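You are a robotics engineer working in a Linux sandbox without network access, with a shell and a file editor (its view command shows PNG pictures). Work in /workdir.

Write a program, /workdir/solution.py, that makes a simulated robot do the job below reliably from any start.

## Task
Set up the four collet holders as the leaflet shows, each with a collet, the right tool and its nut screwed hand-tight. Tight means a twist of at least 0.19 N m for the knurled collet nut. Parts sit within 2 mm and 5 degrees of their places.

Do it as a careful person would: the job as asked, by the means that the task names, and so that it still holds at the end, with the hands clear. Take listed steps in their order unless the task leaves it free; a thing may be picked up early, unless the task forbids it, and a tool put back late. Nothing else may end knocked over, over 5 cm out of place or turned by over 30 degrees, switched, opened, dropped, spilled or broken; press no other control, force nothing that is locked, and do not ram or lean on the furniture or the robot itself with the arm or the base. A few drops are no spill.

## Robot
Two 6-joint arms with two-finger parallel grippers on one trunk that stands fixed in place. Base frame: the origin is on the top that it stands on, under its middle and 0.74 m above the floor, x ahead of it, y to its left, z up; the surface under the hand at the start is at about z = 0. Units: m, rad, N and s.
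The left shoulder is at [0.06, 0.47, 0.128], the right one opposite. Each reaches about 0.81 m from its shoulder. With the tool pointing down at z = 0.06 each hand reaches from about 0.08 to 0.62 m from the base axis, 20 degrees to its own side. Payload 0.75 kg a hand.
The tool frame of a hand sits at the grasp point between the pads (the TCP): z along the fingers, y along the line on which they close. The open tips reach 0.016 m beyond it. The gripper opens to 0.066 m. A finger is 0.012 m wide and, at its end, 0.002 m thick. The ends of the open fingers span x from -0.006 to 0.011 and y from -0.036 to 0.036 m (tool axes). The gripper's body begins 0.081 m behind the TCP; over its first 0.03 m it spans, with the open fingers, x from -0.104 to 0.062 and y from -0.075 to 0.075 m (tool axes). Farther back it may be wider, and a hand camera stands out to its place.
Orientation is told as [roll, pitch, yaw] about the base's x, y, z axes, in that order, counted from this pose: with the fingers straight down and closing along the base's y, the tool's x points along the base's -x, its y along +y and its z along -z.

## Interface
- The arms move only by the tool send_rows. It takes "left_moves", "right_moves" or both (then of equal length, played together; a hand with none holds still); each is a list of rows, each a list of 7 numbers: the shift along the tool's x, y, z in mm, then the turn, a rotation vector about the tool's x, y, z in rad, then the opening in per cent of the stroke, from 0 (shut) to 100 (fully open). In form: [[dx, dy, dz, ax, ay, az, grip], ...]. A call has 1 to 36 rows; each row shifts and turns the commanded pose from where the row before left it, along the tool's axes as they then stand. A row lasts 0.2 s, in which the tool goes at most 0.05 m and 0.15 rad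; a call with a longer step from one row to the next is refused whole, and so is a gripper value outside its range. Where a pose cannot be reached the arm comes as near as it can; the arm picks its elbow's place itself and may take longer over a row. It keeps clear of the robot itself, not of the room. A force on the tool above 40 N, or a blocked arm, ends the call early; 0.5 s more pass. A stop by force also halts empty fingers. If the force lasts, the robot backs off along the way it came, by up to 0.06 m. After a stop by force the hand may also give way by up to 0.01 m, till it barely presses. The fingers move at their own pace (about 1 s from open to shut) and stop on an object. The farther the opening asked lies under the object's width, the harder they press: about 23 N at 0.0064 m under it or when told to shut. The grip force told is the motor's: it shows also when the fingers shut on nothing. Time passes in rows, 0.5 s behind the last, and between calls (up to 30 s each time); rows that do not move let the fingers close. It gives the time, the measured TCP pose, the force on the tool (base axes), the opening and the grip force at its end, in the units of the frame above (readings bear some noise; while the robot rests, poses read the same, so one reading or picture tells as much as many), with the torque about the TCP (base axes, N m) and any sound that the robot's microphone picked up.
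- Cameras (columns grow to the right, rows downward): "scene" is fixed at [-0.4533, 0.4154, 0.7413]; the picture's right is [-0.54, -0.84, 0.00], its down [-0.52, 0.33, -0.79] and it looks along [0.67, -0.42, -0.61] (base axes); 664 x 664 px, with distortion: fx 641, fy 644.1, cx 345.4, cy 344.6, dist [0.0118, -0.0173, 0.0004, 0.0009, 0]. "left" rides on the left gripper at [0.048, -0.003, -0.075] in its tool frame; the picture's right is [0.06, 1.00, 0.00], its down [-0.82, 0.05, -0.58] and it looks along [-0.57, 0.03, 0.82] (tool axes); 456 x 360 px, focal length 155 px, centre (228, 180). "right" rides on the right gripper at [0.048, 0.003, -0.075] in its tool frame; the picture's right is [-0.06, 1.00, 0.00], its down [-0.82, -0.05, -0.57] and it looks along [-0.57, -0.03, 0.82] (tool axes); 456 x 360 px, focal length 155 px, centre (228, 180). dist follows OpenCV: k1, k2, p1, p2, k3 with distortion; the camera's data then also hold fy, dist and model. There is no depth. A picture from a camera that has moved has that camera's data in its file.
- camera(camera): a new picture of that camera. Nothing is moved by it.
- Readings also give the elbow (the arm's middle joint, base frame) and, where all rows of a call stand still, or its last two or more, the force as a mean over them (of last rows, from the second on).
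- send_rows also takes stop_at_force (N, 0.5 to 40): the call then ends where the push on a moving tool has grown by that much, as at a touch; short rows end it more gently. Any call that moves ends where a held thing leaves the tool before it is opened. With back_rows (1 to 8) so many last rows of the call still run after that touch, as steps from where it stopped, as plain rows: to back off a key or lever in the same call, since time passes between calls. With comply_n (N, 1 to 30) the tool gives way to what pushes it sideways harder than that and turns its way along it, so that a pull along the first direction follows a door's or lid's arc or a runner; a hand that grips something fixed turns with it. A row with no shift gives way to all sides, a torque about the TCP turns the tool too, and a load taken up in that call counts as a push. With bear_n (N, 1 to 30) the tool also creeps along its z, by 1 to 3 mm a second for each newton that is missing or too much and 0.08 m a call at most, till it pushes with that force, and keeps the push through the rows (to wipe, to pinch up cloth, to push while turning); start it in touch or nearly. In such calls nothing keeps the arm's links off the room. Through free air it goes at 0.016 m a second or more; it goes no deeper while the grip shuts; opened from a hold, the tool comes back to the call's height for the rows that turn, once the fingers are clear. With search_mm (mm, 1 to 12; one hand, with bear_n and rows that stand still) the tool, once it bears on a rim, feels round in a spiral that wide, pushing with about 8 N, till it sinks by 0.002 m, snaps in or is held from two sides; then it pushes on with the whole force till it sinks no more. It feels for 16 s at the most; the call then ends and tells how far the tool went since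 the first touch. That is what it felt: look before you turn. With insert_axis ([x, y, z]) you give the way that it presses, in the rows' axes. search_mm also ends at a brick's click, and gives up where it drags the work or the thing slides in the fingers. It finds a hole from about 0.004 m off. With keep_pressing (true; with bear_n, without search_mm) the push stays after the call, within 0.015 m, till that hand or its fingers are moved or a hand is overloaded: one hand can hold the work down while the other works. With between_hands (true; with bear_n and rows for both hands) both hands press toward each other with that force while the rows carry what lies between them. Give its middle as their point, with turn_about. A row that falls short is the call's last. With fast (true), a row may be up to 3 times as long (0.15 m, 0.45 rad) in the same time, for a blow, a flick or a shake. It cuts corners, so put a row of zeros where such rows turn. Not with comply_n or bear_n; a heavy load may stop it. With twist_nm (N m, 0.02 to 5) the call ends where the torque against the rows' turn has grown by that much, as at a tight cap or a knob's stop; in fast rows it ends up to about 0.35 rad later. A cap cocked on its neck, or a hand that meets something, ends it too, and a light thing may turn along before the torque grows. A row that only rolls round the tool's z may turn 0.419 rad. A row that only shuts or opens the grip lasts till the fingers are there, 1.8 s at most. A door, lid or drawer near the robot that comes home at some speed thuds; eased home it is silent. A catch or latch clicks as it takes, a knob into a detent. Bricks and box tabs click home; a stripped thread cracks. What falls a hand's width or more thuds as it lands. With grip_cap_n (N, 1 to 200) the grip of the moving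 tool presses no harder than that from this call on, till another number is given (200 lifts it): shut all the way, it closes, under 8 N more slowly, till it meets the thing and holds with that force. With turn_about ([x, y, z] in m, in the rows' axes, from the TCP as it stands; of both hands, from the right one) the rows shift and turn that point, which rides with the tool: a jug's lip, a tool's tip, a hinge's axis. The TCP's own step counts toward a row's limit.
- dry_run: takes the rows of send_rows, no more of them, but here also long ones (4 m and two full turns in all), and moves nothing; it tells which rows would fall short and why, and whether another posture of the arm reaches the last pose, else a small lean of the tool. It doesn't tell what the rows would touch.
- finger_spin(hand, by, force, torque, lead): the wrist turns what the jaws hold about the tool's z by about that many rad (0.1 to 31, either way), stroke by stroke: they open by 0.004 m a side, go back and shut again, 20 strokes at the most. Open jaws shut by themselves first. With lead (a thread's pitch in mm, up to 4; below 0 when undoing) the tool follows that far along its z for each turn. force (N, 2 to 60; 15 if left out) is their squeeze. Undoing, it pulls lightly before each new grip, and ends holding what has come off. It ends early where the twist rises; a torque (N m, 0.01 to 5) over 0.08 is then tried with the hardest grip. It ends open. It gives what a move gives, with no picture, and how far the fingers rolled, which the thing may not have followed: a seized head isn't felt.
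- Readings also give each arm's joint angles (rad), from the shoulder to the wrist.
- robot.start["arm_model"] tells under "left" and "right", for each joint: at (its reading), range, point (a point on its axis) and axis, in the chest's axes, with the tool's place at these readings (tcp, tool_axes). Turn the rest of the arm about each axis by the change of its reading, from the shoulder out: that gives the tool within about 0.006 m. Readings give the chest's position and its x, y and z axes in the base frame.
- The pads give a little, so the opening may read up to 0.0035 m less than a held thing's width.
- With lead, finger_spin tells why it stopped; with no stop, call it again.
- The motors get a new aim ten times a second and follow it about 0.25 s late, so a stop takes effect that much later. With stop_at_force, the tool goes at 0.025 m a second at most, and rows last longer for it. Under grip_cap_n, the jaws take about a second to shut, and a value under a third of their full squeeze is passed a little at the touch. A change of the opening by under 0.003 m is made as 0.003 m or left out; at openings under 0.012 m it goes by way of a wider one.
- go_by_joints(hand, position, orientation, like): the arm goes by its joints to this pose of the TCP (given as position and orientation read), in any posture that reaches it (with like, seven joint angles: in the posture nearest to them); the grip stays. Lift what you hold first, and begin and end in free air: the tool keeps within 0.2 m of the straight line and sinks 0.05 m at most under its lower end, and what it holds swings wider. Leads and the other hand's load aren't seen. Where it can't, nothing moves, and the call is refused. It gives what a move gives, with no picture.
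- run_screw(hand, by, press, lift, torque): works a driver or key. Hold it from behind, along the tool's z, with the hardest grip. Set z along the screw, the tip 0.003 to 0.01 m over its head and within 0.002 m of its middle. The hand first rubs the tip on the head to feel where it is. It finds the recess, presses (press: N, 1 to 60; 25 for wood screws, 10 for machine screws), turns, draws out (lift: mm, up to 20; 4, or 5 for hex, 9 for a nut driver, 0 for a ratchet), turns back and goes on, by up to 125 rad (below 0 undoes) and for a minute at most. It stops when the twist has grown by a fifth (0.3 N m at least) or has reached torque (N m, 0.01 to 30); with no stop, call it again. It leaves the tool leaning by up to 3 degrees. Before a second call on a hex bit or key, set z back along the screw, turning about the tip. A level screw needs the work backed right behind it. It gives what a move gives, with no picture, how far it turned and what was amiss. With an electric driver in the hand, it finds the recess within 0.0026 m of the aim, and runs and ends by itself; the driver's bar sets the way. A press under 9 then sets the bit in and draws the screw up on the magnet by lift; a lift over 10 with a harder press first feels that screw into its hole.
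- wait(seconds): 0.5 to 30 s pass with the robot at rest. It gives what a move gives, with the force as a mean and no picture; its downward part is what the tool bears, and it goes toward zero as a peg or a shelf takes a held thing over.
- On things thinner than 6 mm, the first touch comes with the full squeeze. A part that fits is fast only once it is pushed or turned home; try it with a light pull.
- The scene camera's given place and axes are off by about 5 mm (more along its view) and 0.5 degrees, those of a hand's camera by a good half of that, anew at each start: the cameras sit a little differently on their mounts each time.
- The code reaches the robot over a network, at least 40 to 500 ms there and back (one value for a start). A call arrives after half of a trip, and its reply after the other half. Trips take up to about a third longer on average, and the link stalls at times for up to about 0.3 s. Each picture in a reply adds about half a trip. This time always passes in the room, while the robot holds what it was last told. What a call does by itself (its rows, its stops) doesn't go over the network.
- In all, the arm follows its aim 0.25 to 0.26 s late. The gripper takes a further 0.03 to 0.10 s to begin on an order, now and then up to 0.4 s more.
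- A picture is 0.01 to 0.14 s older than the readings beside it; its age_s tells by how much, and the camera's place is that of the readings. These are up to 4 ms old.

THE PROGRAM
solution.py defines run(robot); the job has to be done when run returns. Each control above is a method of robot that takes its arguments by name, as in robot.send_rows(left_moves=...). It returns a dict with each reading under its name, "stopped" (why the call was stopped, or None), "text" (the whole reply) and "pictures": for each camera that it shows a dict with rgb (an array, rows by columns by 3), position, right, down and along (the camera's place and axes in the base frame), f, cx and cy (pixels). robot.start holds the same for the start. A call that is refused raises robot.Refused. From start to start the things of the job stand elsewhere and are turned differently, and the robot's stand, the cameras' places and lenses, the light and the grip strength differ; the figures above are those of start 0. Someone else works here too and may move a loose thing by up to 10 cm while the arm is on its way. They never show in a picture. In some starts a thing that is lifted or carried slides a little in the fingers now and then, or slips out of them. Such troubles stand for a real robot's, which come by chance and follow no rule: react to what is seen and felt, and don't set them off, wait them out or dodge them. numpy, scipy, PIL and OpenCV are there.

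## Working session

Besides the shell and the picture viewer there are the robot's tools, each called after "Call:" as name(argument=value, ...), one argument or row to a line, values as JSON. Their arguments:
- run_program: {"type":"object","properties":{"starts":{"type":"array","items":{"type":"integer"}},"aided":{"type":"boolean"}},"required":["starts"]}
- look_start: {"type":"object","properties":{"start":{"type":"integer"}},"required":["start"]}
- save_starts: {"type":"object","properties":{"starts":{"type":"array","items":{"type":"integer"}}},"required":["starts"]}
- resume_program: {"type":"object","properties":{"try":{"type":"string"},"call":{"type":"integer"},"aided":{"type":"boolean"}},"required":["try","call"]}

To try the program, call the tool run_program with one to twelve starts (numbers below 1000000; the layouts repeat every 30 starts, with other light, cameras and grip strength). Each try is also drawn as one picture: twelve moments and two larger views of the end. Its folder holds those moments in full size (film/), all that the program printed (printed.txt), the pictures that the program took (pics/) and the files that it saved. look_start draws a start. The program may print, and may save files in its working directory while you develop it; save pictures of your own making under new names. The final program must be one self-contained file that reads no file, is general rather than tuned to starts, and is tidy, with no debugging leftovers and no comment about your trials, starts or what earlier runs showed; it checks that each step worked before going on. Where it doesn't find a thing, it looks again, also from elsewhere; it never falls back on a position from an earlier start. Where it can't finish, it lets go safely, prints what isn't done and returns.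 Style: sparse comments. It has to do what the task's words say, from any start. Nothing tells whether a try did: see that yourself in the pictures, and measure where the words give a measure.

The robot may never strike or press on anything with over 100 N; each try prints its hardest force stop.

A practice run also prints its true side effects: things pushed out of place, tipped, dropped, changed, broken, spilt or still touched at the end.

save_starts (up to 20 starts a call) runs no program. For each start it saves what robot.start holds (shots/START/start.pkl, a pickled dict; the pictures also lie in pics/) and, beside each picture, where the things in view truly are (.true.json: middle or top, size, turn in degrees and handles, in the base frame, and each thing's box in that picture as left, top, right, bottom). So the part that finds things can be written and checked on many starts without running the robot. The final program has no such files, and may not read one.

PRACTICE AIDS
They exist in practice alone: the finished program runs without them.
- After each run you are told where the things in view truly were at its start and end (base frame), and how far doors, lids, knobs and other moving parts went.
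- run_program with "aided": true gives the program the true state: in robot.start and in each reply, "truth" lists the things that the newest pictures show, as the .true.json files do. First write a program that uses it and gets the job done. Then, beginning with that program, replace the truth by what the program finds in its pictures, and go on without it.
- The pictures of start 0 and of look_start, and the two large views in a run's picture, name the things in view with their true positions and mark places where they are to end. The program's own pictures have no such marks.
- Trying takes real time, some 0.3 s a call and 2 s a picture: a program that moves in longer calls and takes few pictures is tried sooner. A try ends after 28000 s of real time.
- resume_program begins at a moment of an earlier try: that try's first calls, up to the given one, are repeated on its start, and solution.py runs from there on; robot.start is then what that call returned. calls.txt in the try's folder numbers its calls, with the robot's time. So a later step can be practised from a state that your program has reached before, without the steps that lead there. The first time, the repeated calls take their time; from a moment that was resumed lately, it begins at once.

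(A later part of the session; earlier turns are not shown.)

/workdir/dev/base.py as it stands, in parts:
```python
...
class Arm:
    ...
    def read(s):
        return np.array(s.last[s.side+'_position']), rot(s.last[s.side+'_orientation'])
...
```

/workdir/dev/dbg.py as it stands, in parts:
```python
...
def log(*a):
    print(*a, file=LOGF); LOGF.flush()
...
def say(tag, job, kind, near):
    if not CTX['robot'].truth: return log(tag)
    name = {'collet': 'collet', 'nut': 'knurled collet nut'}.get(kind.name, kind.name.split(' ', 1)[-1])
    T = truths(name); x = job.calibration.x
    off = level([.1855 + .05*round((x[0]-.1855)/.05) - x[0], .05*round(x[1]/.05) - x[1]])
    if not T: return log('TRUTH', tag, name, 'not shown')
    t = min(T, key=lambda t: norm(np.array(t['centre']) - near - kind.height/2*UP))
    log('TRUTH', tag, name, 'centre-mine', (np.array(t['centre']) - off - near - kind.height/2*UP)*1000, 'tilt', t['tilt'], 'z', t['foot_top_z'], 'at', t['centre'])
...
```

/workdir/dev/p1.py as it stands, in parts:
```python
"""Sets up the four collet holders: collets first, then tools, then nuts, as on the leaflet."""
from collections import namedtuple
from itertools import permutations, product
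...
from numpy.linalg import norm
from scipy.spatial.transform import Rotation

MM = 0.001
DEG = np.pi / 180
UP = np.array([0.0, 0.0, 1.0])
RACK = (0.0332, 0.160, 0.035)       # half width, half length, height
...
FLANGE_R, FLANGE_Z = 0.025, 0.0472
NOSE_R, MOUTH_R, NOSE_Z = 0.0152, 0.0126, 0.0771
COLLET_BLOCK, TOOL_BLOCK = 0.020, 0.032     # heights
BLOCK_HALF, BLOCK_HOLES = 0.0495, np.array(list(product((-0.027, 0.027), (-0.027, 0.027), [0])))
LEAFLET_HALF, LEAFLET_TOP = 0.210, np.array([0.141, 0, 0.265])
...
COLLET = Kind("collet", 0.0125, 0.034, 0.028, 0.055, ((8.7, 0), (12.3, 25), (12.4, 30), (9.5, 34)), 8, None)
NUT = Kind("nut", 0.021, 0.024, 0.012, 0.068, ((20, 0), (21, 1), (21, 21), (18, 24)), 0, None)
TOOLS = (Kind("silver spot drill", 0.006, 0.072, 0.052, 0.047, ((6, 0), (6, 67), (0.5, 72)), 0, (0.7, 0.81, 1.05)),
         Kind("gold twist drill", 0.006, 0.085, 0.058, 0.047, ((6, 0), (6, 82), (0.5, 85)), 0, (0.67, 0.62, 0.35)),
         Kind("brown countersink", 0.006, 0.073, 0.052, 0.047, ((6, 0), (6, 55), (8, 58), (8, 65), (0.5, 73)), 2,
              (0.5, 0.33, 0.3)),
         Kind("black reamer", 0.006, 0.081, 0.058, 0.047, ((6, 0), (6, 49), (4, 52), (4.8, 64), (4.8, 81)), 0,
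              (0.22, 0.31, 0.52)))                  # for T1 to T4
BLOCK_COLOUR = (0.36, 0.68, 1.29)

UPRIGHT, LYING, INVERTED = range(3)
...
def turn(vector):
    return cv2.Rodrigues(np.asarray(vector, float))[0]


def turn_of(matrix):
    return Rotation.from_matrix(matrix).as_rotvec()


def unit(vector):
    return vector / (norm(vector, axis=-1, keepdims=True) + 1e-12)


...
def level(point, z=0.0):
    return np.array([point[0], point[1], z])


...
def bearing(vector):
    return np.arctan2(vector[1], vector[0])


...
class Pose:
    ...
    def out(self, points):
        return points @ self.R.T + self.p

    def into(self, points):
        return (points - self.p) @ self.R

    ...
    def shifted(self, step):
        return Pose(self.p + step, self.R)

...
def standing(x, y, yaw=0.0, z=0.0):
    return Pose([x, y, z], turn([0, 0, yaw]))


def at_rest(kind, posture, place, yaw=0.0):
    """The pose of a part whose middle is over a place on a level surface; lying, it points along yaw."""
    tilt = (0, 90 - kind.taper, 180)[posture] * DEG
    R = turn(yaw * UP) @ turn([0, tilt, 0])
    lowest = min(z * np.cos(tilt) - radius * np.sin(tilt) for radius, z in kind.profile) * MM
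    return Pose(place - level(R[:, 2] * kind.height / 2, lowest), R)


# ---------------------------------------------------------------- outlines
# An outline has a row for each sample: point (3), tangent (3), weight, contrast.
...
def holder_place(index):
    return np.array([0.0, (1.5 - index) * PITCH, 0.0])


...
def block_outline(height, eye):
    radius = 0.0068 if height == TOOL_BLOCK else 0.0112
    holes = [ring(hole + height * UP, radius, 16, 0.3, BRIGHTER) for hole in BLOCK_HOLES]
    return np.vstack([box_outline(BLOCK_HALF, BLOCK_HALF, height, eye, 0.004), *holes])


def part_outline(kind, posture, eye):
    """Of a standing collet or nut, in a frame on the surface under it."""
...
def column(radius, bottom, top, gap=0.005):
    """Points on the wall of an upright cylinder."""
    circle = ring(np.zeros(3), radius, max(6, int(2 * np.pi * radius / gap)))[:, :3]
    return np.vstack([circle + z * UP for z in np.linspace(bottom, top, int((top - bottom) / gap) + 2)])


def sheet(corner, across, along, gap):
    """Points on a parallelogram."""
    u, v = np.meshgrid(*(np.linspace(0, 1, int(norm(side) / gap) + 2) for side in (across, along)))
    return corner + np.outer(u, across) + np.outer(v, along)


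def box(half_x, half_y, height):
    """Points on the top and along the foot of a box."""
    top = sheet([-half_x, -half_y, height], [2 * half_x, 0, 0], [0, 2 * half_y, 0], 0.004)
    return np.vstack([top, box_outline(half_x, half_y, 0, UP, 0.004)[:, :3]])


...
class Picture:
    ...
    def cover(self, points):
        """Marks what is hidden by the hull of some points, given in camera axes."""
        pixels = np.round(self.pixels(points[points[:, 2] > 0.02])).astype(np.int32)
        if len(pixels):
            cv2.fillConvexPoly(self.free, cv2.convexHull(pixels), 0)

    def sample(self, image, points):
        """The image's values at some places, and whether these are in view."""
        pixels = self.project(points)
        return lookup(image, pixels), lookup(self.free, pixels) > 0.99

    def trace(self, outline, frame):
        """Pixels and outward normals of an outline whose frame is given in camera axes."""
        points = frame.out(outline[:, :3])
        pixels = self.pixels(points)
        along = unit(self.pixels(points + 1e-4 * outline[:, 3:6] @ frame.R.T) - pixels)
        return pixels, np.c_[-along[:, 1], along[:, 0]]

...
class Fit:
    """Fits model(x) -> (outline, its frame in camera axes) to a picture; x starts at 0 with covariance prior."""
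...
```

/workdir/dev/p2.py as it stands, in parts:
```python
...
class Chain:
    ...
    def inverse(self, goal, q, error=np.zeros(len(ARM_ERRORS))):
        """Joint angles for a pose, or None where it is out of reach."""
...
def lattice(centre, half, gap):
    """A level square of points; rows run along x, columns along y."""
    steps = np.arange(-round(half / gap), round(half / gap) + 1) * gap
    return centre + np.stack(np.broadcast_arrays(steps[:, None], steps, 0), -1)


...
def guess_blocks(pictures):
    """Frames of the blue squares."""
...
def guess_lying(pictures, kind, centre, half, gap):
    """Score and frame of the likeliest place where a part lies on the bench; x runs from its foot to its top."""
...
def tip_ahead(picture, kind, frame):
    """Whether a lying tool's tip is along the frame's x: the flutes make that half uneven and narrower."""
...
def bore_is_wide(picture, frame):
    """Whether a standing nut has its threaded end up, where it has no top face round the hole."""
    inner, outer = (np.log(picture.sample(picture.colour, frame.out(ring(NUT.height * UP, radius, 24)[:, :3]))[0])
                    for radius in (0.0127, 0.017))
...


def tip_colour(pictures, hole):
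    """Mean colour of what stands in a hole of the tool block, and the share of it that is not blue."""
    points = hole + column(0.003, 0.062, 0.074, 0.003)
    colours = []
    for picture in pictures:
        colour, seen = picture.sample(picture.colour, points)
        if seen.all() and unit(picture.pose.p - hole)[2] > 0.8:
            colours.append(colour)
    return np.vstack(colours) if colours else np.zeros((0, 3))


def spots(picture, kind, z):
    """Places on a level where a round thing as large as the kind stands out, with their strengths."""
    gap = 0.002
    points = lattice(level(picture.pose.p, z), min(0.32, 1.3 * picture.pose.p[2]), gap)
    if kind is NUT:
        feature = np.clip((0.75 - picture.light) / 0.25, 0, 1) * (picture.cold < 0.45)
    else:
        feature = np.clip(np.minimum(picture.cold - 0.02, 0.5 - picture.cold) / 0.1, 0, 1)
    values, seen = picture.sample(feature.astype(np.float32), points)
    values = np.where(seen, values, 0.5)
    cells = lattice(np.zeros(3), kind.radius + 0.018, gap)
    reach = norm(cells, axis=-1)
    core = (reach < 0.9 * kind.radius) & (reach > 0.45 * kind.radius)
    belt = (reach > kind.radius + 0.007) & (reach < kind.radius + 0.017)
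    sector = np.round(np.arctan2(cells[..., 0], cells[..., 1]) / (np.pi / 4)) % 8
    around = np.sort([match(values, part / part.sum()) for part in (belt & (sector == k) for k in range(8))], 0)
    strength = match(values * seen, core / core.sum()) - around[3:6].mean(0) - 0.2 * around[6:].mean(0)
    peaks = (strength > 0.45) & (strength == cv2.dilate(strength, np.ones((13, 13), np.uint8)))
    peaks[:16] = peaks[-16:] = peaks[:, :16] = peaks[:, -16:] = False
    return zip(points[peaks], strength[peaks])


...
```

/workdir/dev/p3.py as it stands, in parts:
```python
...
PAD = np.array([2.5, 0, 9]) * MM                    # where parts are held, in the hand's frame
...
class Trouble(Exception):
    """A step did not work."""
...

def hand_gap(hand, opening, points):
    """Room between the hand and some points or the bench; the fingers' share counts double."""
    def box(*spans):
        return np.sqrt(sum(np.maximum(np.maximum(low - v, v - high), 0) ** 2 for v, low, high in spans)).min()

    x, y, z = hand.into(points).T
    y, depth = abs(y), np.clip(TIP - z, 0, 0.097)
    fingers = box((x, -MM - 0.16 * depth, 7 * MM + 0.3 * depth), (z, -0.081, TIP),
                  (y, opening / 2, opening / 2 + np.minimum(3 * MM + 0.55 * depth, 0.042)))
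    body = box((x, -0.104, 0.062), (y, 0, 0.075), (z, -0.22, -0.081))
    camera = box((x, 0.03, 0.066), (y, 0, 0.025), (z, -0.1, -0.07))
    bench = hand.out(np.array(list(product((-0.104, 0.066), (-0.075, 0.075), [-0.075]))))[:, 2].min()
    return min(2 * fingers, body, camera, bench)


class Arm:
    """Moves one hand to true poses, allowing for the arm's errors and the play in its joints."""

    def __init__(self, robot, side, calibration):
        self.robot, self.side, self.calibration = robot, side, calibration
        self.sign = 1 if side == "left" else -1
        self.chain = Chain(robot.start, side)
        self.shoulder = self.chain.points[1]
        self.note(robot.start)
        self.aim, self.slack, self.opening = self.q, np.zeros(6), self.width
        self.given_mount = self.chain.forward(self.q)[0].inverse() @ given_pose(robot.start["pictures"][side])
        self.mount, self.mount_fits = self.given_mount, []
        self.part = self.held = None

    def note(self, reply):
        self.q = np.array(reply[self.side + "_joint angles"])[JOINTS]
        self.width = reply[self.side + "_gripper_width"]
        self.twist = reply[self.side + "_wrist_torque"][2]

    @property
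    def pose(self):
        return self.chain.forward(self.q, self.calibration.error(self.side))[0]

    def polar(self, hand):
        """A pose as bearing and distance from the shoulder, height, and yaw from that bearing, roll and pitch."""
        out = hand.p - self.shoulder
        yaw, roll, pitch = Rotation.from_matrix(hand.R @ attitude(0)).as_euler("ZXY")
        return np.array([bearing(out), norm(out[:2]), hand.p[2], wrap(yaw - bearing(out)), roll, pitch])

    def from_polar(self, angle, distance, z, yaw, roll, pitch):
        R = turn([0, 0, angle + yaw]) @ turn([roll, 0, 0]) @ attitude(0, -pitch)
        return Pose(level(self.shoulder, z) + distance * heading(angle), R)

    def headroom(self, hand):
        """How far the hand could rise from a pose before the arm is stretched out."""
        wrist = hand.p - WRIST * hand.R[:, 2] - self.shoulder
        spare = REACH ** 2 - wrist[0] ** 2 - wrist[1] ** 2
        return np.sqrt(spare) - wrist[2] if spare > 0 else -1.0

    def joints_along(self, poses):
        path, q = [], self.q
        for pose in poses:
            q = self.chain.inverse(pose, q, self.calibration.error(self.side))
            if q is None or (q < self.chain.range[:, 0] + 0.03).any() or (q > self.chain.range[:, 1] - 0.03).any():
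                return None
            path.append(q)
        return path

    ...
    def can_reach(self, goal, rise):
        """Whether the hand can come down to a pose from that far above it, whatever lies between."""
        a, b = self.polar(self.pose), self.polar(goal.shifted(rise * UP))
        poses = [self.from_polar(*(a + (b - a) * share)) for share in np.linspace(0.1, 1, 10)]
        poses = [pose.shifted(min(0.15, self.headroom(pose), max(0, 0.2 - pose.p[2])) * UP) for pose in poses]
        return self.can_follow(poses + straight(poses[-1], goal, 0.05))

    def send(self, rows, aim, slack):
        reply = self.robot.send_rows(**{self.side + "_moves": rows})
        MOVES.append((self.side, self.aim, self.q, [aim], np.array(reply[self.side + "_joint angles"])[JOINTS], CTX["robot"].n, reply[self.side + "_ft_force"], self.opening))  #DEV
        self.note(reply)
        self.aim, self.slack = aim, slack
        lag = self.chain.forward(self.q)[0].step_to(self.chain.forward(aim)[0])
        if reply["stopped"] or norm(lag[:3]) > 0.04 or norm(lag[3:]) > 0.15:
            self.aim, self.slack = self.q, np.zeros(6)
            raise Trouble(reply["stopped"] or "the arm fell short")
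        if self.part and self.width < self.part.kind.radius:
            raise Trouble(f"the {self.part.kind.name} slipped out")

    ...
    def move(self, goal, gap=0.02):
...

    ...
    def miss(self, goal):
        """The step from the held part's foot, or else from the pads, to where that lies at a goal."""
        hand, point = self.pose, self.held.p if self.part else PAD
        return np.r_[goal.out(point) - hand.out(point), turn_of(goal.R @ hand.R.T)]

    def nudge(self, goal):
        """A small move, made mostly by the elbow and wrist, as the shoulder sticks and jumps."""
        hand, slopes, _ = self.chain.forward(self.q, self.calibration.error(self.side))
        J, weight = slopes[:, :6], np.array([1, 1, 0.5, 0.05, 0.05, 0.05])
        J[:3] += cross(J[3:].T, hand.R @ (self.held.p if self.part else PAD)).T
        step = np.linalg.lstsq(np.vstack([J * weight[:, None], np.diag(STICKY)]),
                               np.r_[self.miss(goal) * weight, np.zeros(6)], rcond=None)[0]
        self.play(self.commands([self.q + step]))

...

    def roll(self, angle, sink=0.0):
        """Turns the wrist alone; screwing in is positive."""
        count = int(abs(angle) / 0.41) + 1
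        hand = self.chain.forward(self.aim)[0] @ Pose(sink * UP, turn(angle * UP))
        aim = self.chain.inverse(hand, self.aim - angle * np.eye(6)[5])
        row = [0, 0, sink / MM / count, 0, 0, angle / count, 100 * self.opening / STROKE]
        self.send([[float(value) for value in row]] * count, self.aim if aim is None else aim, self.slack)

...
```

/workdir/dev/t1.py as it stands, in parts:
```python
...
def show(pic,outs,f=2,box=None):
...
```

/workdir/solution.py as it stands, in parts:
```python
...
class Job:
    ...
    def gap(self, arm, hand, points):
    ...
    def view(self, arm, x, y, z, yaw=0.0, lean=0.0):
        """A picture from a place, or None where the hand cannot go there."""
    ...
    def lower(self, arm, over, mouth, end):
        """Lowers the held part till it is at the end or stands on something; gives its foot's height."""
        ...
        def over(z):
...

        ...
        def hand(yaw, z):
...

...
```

```bash
cd /workdir/dev && python3 - <<'EOF'
s=open('p1.py').read()
a=s.index('def at_rest'); b=s.index('# ---------------------------------------------------------------- outlines')
s=s[:a]+'''def tilt_of(kind, posture):
    return (0, 90 - kind.taper, 180)[posture] * DEG


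def resting(kind, tilt, frame):
    """The pose of a part on the level surface of a frame, with its middle over the origin and tilted along x."""
    R = turn([0, tilt, 0])
    lowest = min(z * np.cos(tilt) - radius * np.sin(tilt) for radius, z in kind.profile) * MM
    return frame @ Pose(-level(R[:, 2] * kind.height / 2, lowest), R)


'''+s[b:]
s=s.replace('BLOCK_COLOUR = (0.36, 0.68, 1.29)','BLOCK_COLOUR, BENCH_COLOUR = (0.36, 0.68, 1.29), (1, 1, 1)')
open('p1.py','w').write(s)

s=open('p2.py').read()
a=s.index('def tip_colour'); b=s.index('def spots')
s=s[:a]+'''def tip_colour(pictures, hole):
    """The colour of what stands in a hole of the tool block, or None where no picture shows it from above."""
    points = level(hole) + column(0.003, 0.062, 0.074, 0.003)
    views = [picture.sample(picture.colour, points) for picture in pictures if unit(picture.pose.p - hole)[2] > 0.8]
    colours = [colour for colour, seen in views if seen.all()]
    return np.median(np.vstack(colours), 0) if colours else None


def colour_gap(colour, other):
    ratio = np.log(colour / other)
    return np.hypot(2 * norm(ratio - ratio.mean()), ratio.mean())


'''+s[b:]
open('p2.py','w').write(s)

s=open('p3.py').read()
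a=s.index('def hand_gap'); b=s.index('class Arm')
s=s[:a]+s[b:]
s=s.replace('''        self.shoulder = self.chain.points[1]
''','''        self.shoulder = self.chain.points[1]
        self.screwing = np.sign(self.chain.axes[5] @ self.chain.tool.R[:, 2]) * np.eye(6)[5]
''')
s=s.replace('''        self.part = self.held = None
''','''        self.part = self.held = self.tip = None
''')
s=s.replace('''        self.twist = reply[self.side + "_wrist_torque"][2]
''','''        self.lift = reply[self.side + "_ft_force"][2]
        self.twist = reply[self.side + "_wrist_torque"][2]
''')
s=s.replace('''    def polar(self, hand):''','''    @property
    def wrist(self):
        """The last joint's angle, which grows as the hand screws in."""
        return self.q @ self.screwing

    @property
    def point(self):
        """The held part's foot, or else the pads, in the hand's frame."""
        return self.held.p if self.part else PAD

    def polar(self, hand):''')
s=s.replace('''    def joints_along(self''','''    def above(self, hand, height):
        return hand.shifted(min(height, self.headroom(hand)) * UP)

    def joints_along(self''')
s=s.replace('''        poses = [pose.shifted(min(0.15, self.headroom(pose), max(0, 0.2 - pose.p[2])) * UP) for pose in poses]
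''','''        poses = [self.above(pose, np.clip(0.2 - pose.p[2], 0, 0.15)) for pose in poses]
''')
s=s.replace('''        reply = self.robot.send_rows(**{self.side + "_moves": rows})
''','''        try:
            reply = self.robot.send_rows(**{self.side + "_moves": rows})
        except self.robot.Refused as refusal:
            raise Trouble(f"a move was refused: {refusal}") from refusal
''')
s=s.replace('''        if self.part and self.width < self.part.kind.radius:''','''        if self.part and self.width < 0.005:''')
s=s.replace('''        hand, point = self.pose, self.held.p if self.part else PAD
        return np.r_[goal.out(point) - hand.out(point), turn_of(goal.R @ hand.R.T)]''','''        hand = self.pose
        return np.r_[goal.out(self.point) - hand.out(self.point), turn_of(goal.R @ hand.R.T)]''')
s=s.replace('''hand.R @ (self.held.p if self.part else PAD)).T''','''hand.R @ self.point).T''')
s=s.replace('''        """The step from the held part's foot, or else from the pads, to where that lies at a goal."""
''','')
s=s.replace('self.aim - angle * np.eye(6)[5])','self.aim + angle * self.screwing)')
s=s.replace('''    def roll(self, angle''','''    def lower(self, over, mouth, end):
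        """Lowers the point along over(height), gently near the mouth, to the end or a touch; gives its height."""
        z, push = self.pose.out(self.point)[2], 0.0
        while z > end + 1.5 * MM and push < (0.004 if self.lift > 7.5 else 0.01):
            step = min(z - end, 0.003 if abs(z - mouth - MM) < 0.007 else np.clip(z - mouth - 0.005, 0.008, 0.012))
            goal = over(z - step) if z > mouth + MM else self.pose.shifted(-step * UP)
            if step < 0.004:
                self.nudge(goal)
            else:
                self.move(goal, 0.02 if z > mouth else 0.004)
            before, z = z, self.pose.out(self.point)[2]
            push = max(0.0, push + step - (before - z))
            log("   lower z %.1f push %.1f" % (z * 1000, push * 1000), "off", -self.miss(over(z))[:2] * 1000, "tilt", self.miss(over(z))[3:5] / DEG)  #DEV
        if z > end + 1.5 * MM:
            self.move(self.pose.shifted(0.5 * push * UP))
        return z

    def roll(self, angle''')
open('p3.py','w').write(s)
EOF
cat > p4.py <<'EOF'
from p3 import *  #DEV


# ---------------------------------------------------------------- the bench

class Part:
    """A collet, tool or nut; its frame is on the surface under it and points along it when it lies."""

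    def __init__(self, kind, frame, posture=UPRIGHT):
        self.kind, self.frame, self.posture = kind, frame, posture

    @property
    def pose(self):
        return resting(self.kind, tilt_of(self.kind, self.posture), self.frame)

    @property
    def in_block(self):
        return self.kind in TOOLS and self.posture == UPRIGHT

    def points(self):
        return self.pose.out(column(self.kind.radius, 0, self.kind.height))

    def is_near(self, place, distance):
        return norm(level(place - self.frame.p)) < distance


def fit_frame(picture, outline, frame, prior):
    """Fits a level thing's place, and its yaw if the prior has a fourth number; gives the frame and the fit."""
    def moved(x):
        return frame.moved(np.r_[x[:3], 0, 0, x[3:].sum()])

    def model(x):
        seen = picture.pose.inverse() @ moved(x)
        return outline(seen.inverse().p), seen

    fit = Fit(picture, model, prior)
    trace("frame", picture, fit)  #DEV
    return moved(fit.x), fit


def fit_standing(picture, part, prior):
    """A standing collet or nut as a picture shows it, and how well it shows."""
    def fit(posture):
        frame, found = fit_frame(picture, lambda eye: part_outline(part.kind, posture, eye), part.frame, prior)
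        return Part(part.kind, frame, posture), found.score * min(1, found.seen / 20)

    found, score = fit(part.posture)
    if part.kind is NUT and picture.sample(picture.light, found.points())[1].all():
        posture = INVERTED if bore_is_wide(picture, found.frame) else UPRIGHT
        if posture != part.posture:
            return fit(posture)
    return found, score


def fit_block(picture, height, frame, spread):
    """A block's frame as a picture shows it, or None."""
    frame, fit = fit_frame(picture, lambda eye: block_outline(height, eye), frame, [spread, spread, 3 * MM, 10 * spread])
    return frame if fit.score * min(1, fit.seen / 40) > 0.4 else None


class Bench:
    """What stands where."""

    def __init__(self, calibration):
        self.calibration = calibration
        self.leaflet, self.blocks, self.parts = None, {}, []
        self.loads = [[] for _ in range(4)]
        self.lifted, self.mistaken = [], []     # kinds that have been moved; parts that a close look did not bear out

    def holder(self, index):
        return self.calibration.rack().out(holder_place(index))

    def seat(self, index, kind, rise=0.0):
        return standing(*self.holder(index)[:2], z=kind.seat + rise)

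    def rim(self, index):
        """The height of what stands highest on a holder."""
        return max([NOSE_Z] + [kind.seat + kind.height for kind in self.loads[index]])

    def cylinders(self):
        return [[(kind.radius + MM, kind.seat, kind.seat + kind.height) for kind in load] for load in self.loads]

    def missing(self, kind):
        """How many of a kind are neither in a holder nor known to be on the bench."""
        known = [other for load in self.loads for other in load] + [part.kind for part in self.parts]
        return (1 if kind in TOOLS else 4) - known.count(kind)

    def solids(self, skip=None):
        """Points on each thing that a hand has to keep clear of or that hides the bench."""
        rack = self.calibration.rack()
        clouds = [column(0.045, 0, 0.045, 0.01), rack.out(box(*RACK)), rack.out(box(0.02, RACK[1] + 0.015, 0.006))]
        clouds += [[0.06, y, 0] + column(0.105, 0, 0.012, 0.012) for y in (0.47, -0.47)]
        for index, load in enumerate(self.cylinders()):
            shapes = [(FLANGE_R, RACK[2], FLANGE_Z), (NOSE_R, FLANGE_Z, NOSE_Z), *load]
            clouds += [self.holder(index) + column(*shape) for shape in shapes]
        clouds += [frame.out(box(BLOCK_HALF, BLOCK_HALF, height)) for height, frame in self.blocks.items()]
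        clouds += [part.points() for part in self.parts if part is not skip]
        if self.leaflet:
            clouds.append(self.leaflet.out(sheet([-0.008, -LEAFLET_HALF, 0], [0, 2 * LEAFLET_HALF, 0], LEAFLET_TOP, 0.012)))
        return clouds

    def points(self, skip=None):
        return np.vstack(self.solids(skip))

    def bare(self, picture):
        """A copy of a picture without the things that are known."""
        picture = copy(picture)
        picture.free = picture.free.copy()
        for cloud in self.solids():
            picture.cover(picture.pose.into(cloud))
        picture.free = cv2.erode(picture.free, np.ones((3, 3)))
        return picture

    def on_block(self, height, place):
        return height in self.blocks and abs(self.blocks[height].into(place)[:2]).max() < BLOCK_HALF

    def is_open(self, place):
        """Whether a loose part can be at a place."""
        behind, along, _ = self.leaflet.into(place) if self.leaflet else (-1, 0, 0)
        return not ((abs(self.calibration.rack().into(place)[:2]) < np.add(RACK[:2], 0.004)).all()
                    or (behind > 0 and abs(along) < LEAFLET_HALF) or self.on_block(TOOL_BLOCK, place)
                    or norm(place[:2]) < 0.05 or norm(abs(place[:2]) - [0.06, 0.47]) < 0.105)

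    def free_places(self, arm, count):
        """The roomiest places on an arm's half of the bench."""
        places = lattice([0.27, 0.16 * arm.sign, 0], 0.21, 0.03).reshape(-1, 3)
        room = cKDTree(self.points()[:, :2]).query(places[:, :2])[0]
        rating = np.minimum(room, 0.1) - 0.15 * norm(places - [0.25, 0.2 * arm.sign, 0], axis=1)
        return [places[k] for k in np.argsort(-rating) if room[k] > 0.045 and self.is_open(places[k])][:count]

    def note_parts(self, pictures):
        """Adds the standing collets and nuts that the pictures show."""
        for kind, z in ((NUT, 0.012), (COLLET, 0.034)):
            seen = [(steepness, place, picture) for picture in pictures for place, _ in spots(picture, kind, z)
                    for steepness in [unit(picture.pose.p - place)[2]] if steepness > 0.55]
            for _, place, picture in sorted(seen, key=lambda sighting: -sighting[0]):
                if self.is_open(place) and not any(part.is_near(place, 0.6 * part.kind.radius + kind.radius)
                                                   for part in self.parts + self.mistaken):
                    floor = 0.010 if self.on_block(COLLET_BLOCK, place) else 0.0
                    part, score = fit_standing(picture, Part(kind, standing(*place[:2], z=floor)), [4 * MM, 4 * MM, MM])
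                    if score > 0.58:
                        self.parts.append(part)
                        say("noted", self, part)  #DEV

    def note_blocks(self, pictures):
        """Finds the blocks; the one with the tools lies to the right of the rack."""
        for frame in guess_blocks(pictures):
            height = TOOL_BLOCK if self.calibration.rack().into(frame.p)[1] < 0 else COLLET_BLOCK
            picture = max(pictures, key=lambda view: unit(view.pose.p - frame.p)[2] * view.sample(view.light, frame.p[None])[1][0])
            self.blocks[height] = fit_block(picture, height, frame, 5 * MM) or frame
            log("block", height, frame.p * 1000, bearing(frame.R[:, 0]) / DEG, self.blocks[height].p * 1000)  #DEV

    def note_tools(self, pictures):
        """Tells the tools in the block apart by their colours."""
        holes = self.blocks[TOOL_BLOCK].out(BLOCK_HOLES) + 0.007 * UP
        colours = [tip_colour(pictures, hole) for hole in holes]
        if any(colour is None for colour in colours):
            return
        waiting = [kind for kind in TOOLS if self.missing(kind)]
        gaps = [{None: min(colour_gap(colour, BLOCK_COLOUR), colour_gap(colour, BENCH_COLOUR)),
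                 **{kind: colour_gap(colour, kind.colour) for kind in waiting}} for colour in colours]

        def cost(order):
            absent = [kind for kind in waiting if kind not in order and kind not in self.lifted]
            return sum(gap[kind] for gap, kind in zip(gaps, order)) + 2 * len(absent)

        order = min(permutations(waiting + [None] * 4, 4), key=cost)
        log("TOOLS", [kind and kind.name[:4] for kind in order], "%.2f next %.2f" % tuple(sorted(map(cost, set(permutations(waiting + [None] * 4, 4))))[:2] + [0])[:2] if 0 else np.array(sorted(map(cost, set(permutations(waiting + [None] * 4, 4))))[:2]))  #DEV
        self.parts += [Part(kind, Pose(hole, np.eye(3))) for hole, kind in zip(holes, order) if kind]
        [say("noted", self, part) for part in self.parts if part.in_block]  #DEV

    def note_lying(self, picture, kind, place):
        """Adds a part that a close picture shows lying near a place."""
        score, frame = guess_lying([self.bare(picture)], kind, place, 0.07, MM)
        log("LYING", kind.name, "score %.2f" % score, frame.p * 1000, bearing(frame.R[:, 0]) / DEG)  #DEV
        if score > 0.5:
            if kind in TOOLS and not tip_ahead(picture, kind, frame.shifted(kind.radius * UP)):
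                frame = frame @ standing(0, 0, np.pi)
            self.parts.append(Part(kind, frame, LYING))
            say("noted", self, self.parts[-1])  #DEV

    def locate(self, picture, part, spread):
        """Corrects a standing part's place from a close picture; tells whether it is there."""
        if part.in_block:
            old = self.blocks[TOOL_BLOCK]
            new = fit_block(picture, TOOL_BLOCK, old, spread)
            if new:
                self.blocks[TOOL_BLOCK] = new
                for other in self.parts:
                    if other.in_block:
                        other.frame = Pose(new.out(old.into(other.frame.p)), other.frame.R)
            return new is not None
        found, score = fit_standing(picture, part, [spread, spread, min(spread, 3 * MM)])
        if score > 0.48:
            part.frame, part.posture = found.frame, found.posture
        return score > 0.48

    def seated_height(self, picture, index, kind):
        """How far a collet or nut stands above its seat in a holder, or None where none shows."""
        frame, fit = fit_frame(picture, lambda eye: part_outline(kind, UPRIGHT, eye), self.seat(index, kind), [MM, MM, 4 * MM])
        log("SEATFIT", kind.name, fit.x * 1000, "%.2f" % fit.score)  #DEV
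        return frame.p[2] - kind.seat if fit.score > 0.4 else None
EOF
sed -i 's/^from collections import namedtuple/from collections import namedtuple\nfrom copy import copy/; s/^from scipy.spatial.transform import Rotation/from scipy.spatial import cKDTree\nfrom scipy.spatial.transform import Rotation/' p1.py
grep -h SEATFIT ../runs/017_*/log.txt | awk '{print $2, $NF}' | sort | awk '{a[$1]=a[$1]" "$2} END{for(k in a) print k, a[k]}'; grep -h "SEATFIT" ../runs/017_start{4,7}/log.txt
```

```text
nut  0.51 0.57 0.57 0.57 0.62 0.62 0.63 0.63 0.64 0.66 0.67 0.68 0.68 0.69 0.70 0.72 0.72 0.73 0.73
collet  0.64 0.65 0.69 0.71 0.75 0.76 0.77 0.78 0.79 0.79 0.79 0.79 0.79 0.80 0.80 0.80 0.81 0.81 0.81 0.82 0.82 0.83 0.83 0.84 0.84 0.84 0.85 0.85 0.86 0.86 0.87 0.87 0.87 0.87 0.87 0.87 0.88 0.88 0.89 0.89 0.89 0.89 0.90 0.90 0.90 0.90 0.91 0.94
SEATFIT collet [ 0.11 -0.08  0.53] 0.79
SEATFIT collet [-0.43  0.07  0.37] 0.69
SEATFIT collet [-0.39  0.26  0.29] 0.76
SEATFIT collet [ 0.01  0.23 -0.15] 0.80
SEATFIT nut [-0.41  0.04  4.55] 0.57
SEATFIT nut [-0.06 -0.17  5.1 ] 0.57
SEATFIT nut [0.12 0.04 3.07] 0.57
SEATFIT nut [-0.05 -0.14  5.2 ] 0.68
SEATFIT collet [ 0.02 -0.32 -0.52] 0.65
SEATFIT collet [ 0.3   0.51 -0.21] 0.87
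SEATFIT collet [ 0.21 -0.31 -0.3 ] 0.88
SEATFIT collet [ 0.11 -0.27  0.18] 0.86
SEATFIT nut [-0.12  0.22  5.35] 0.72
SEATFIT nut [-0.49  0.08  3.98] 0.64
```

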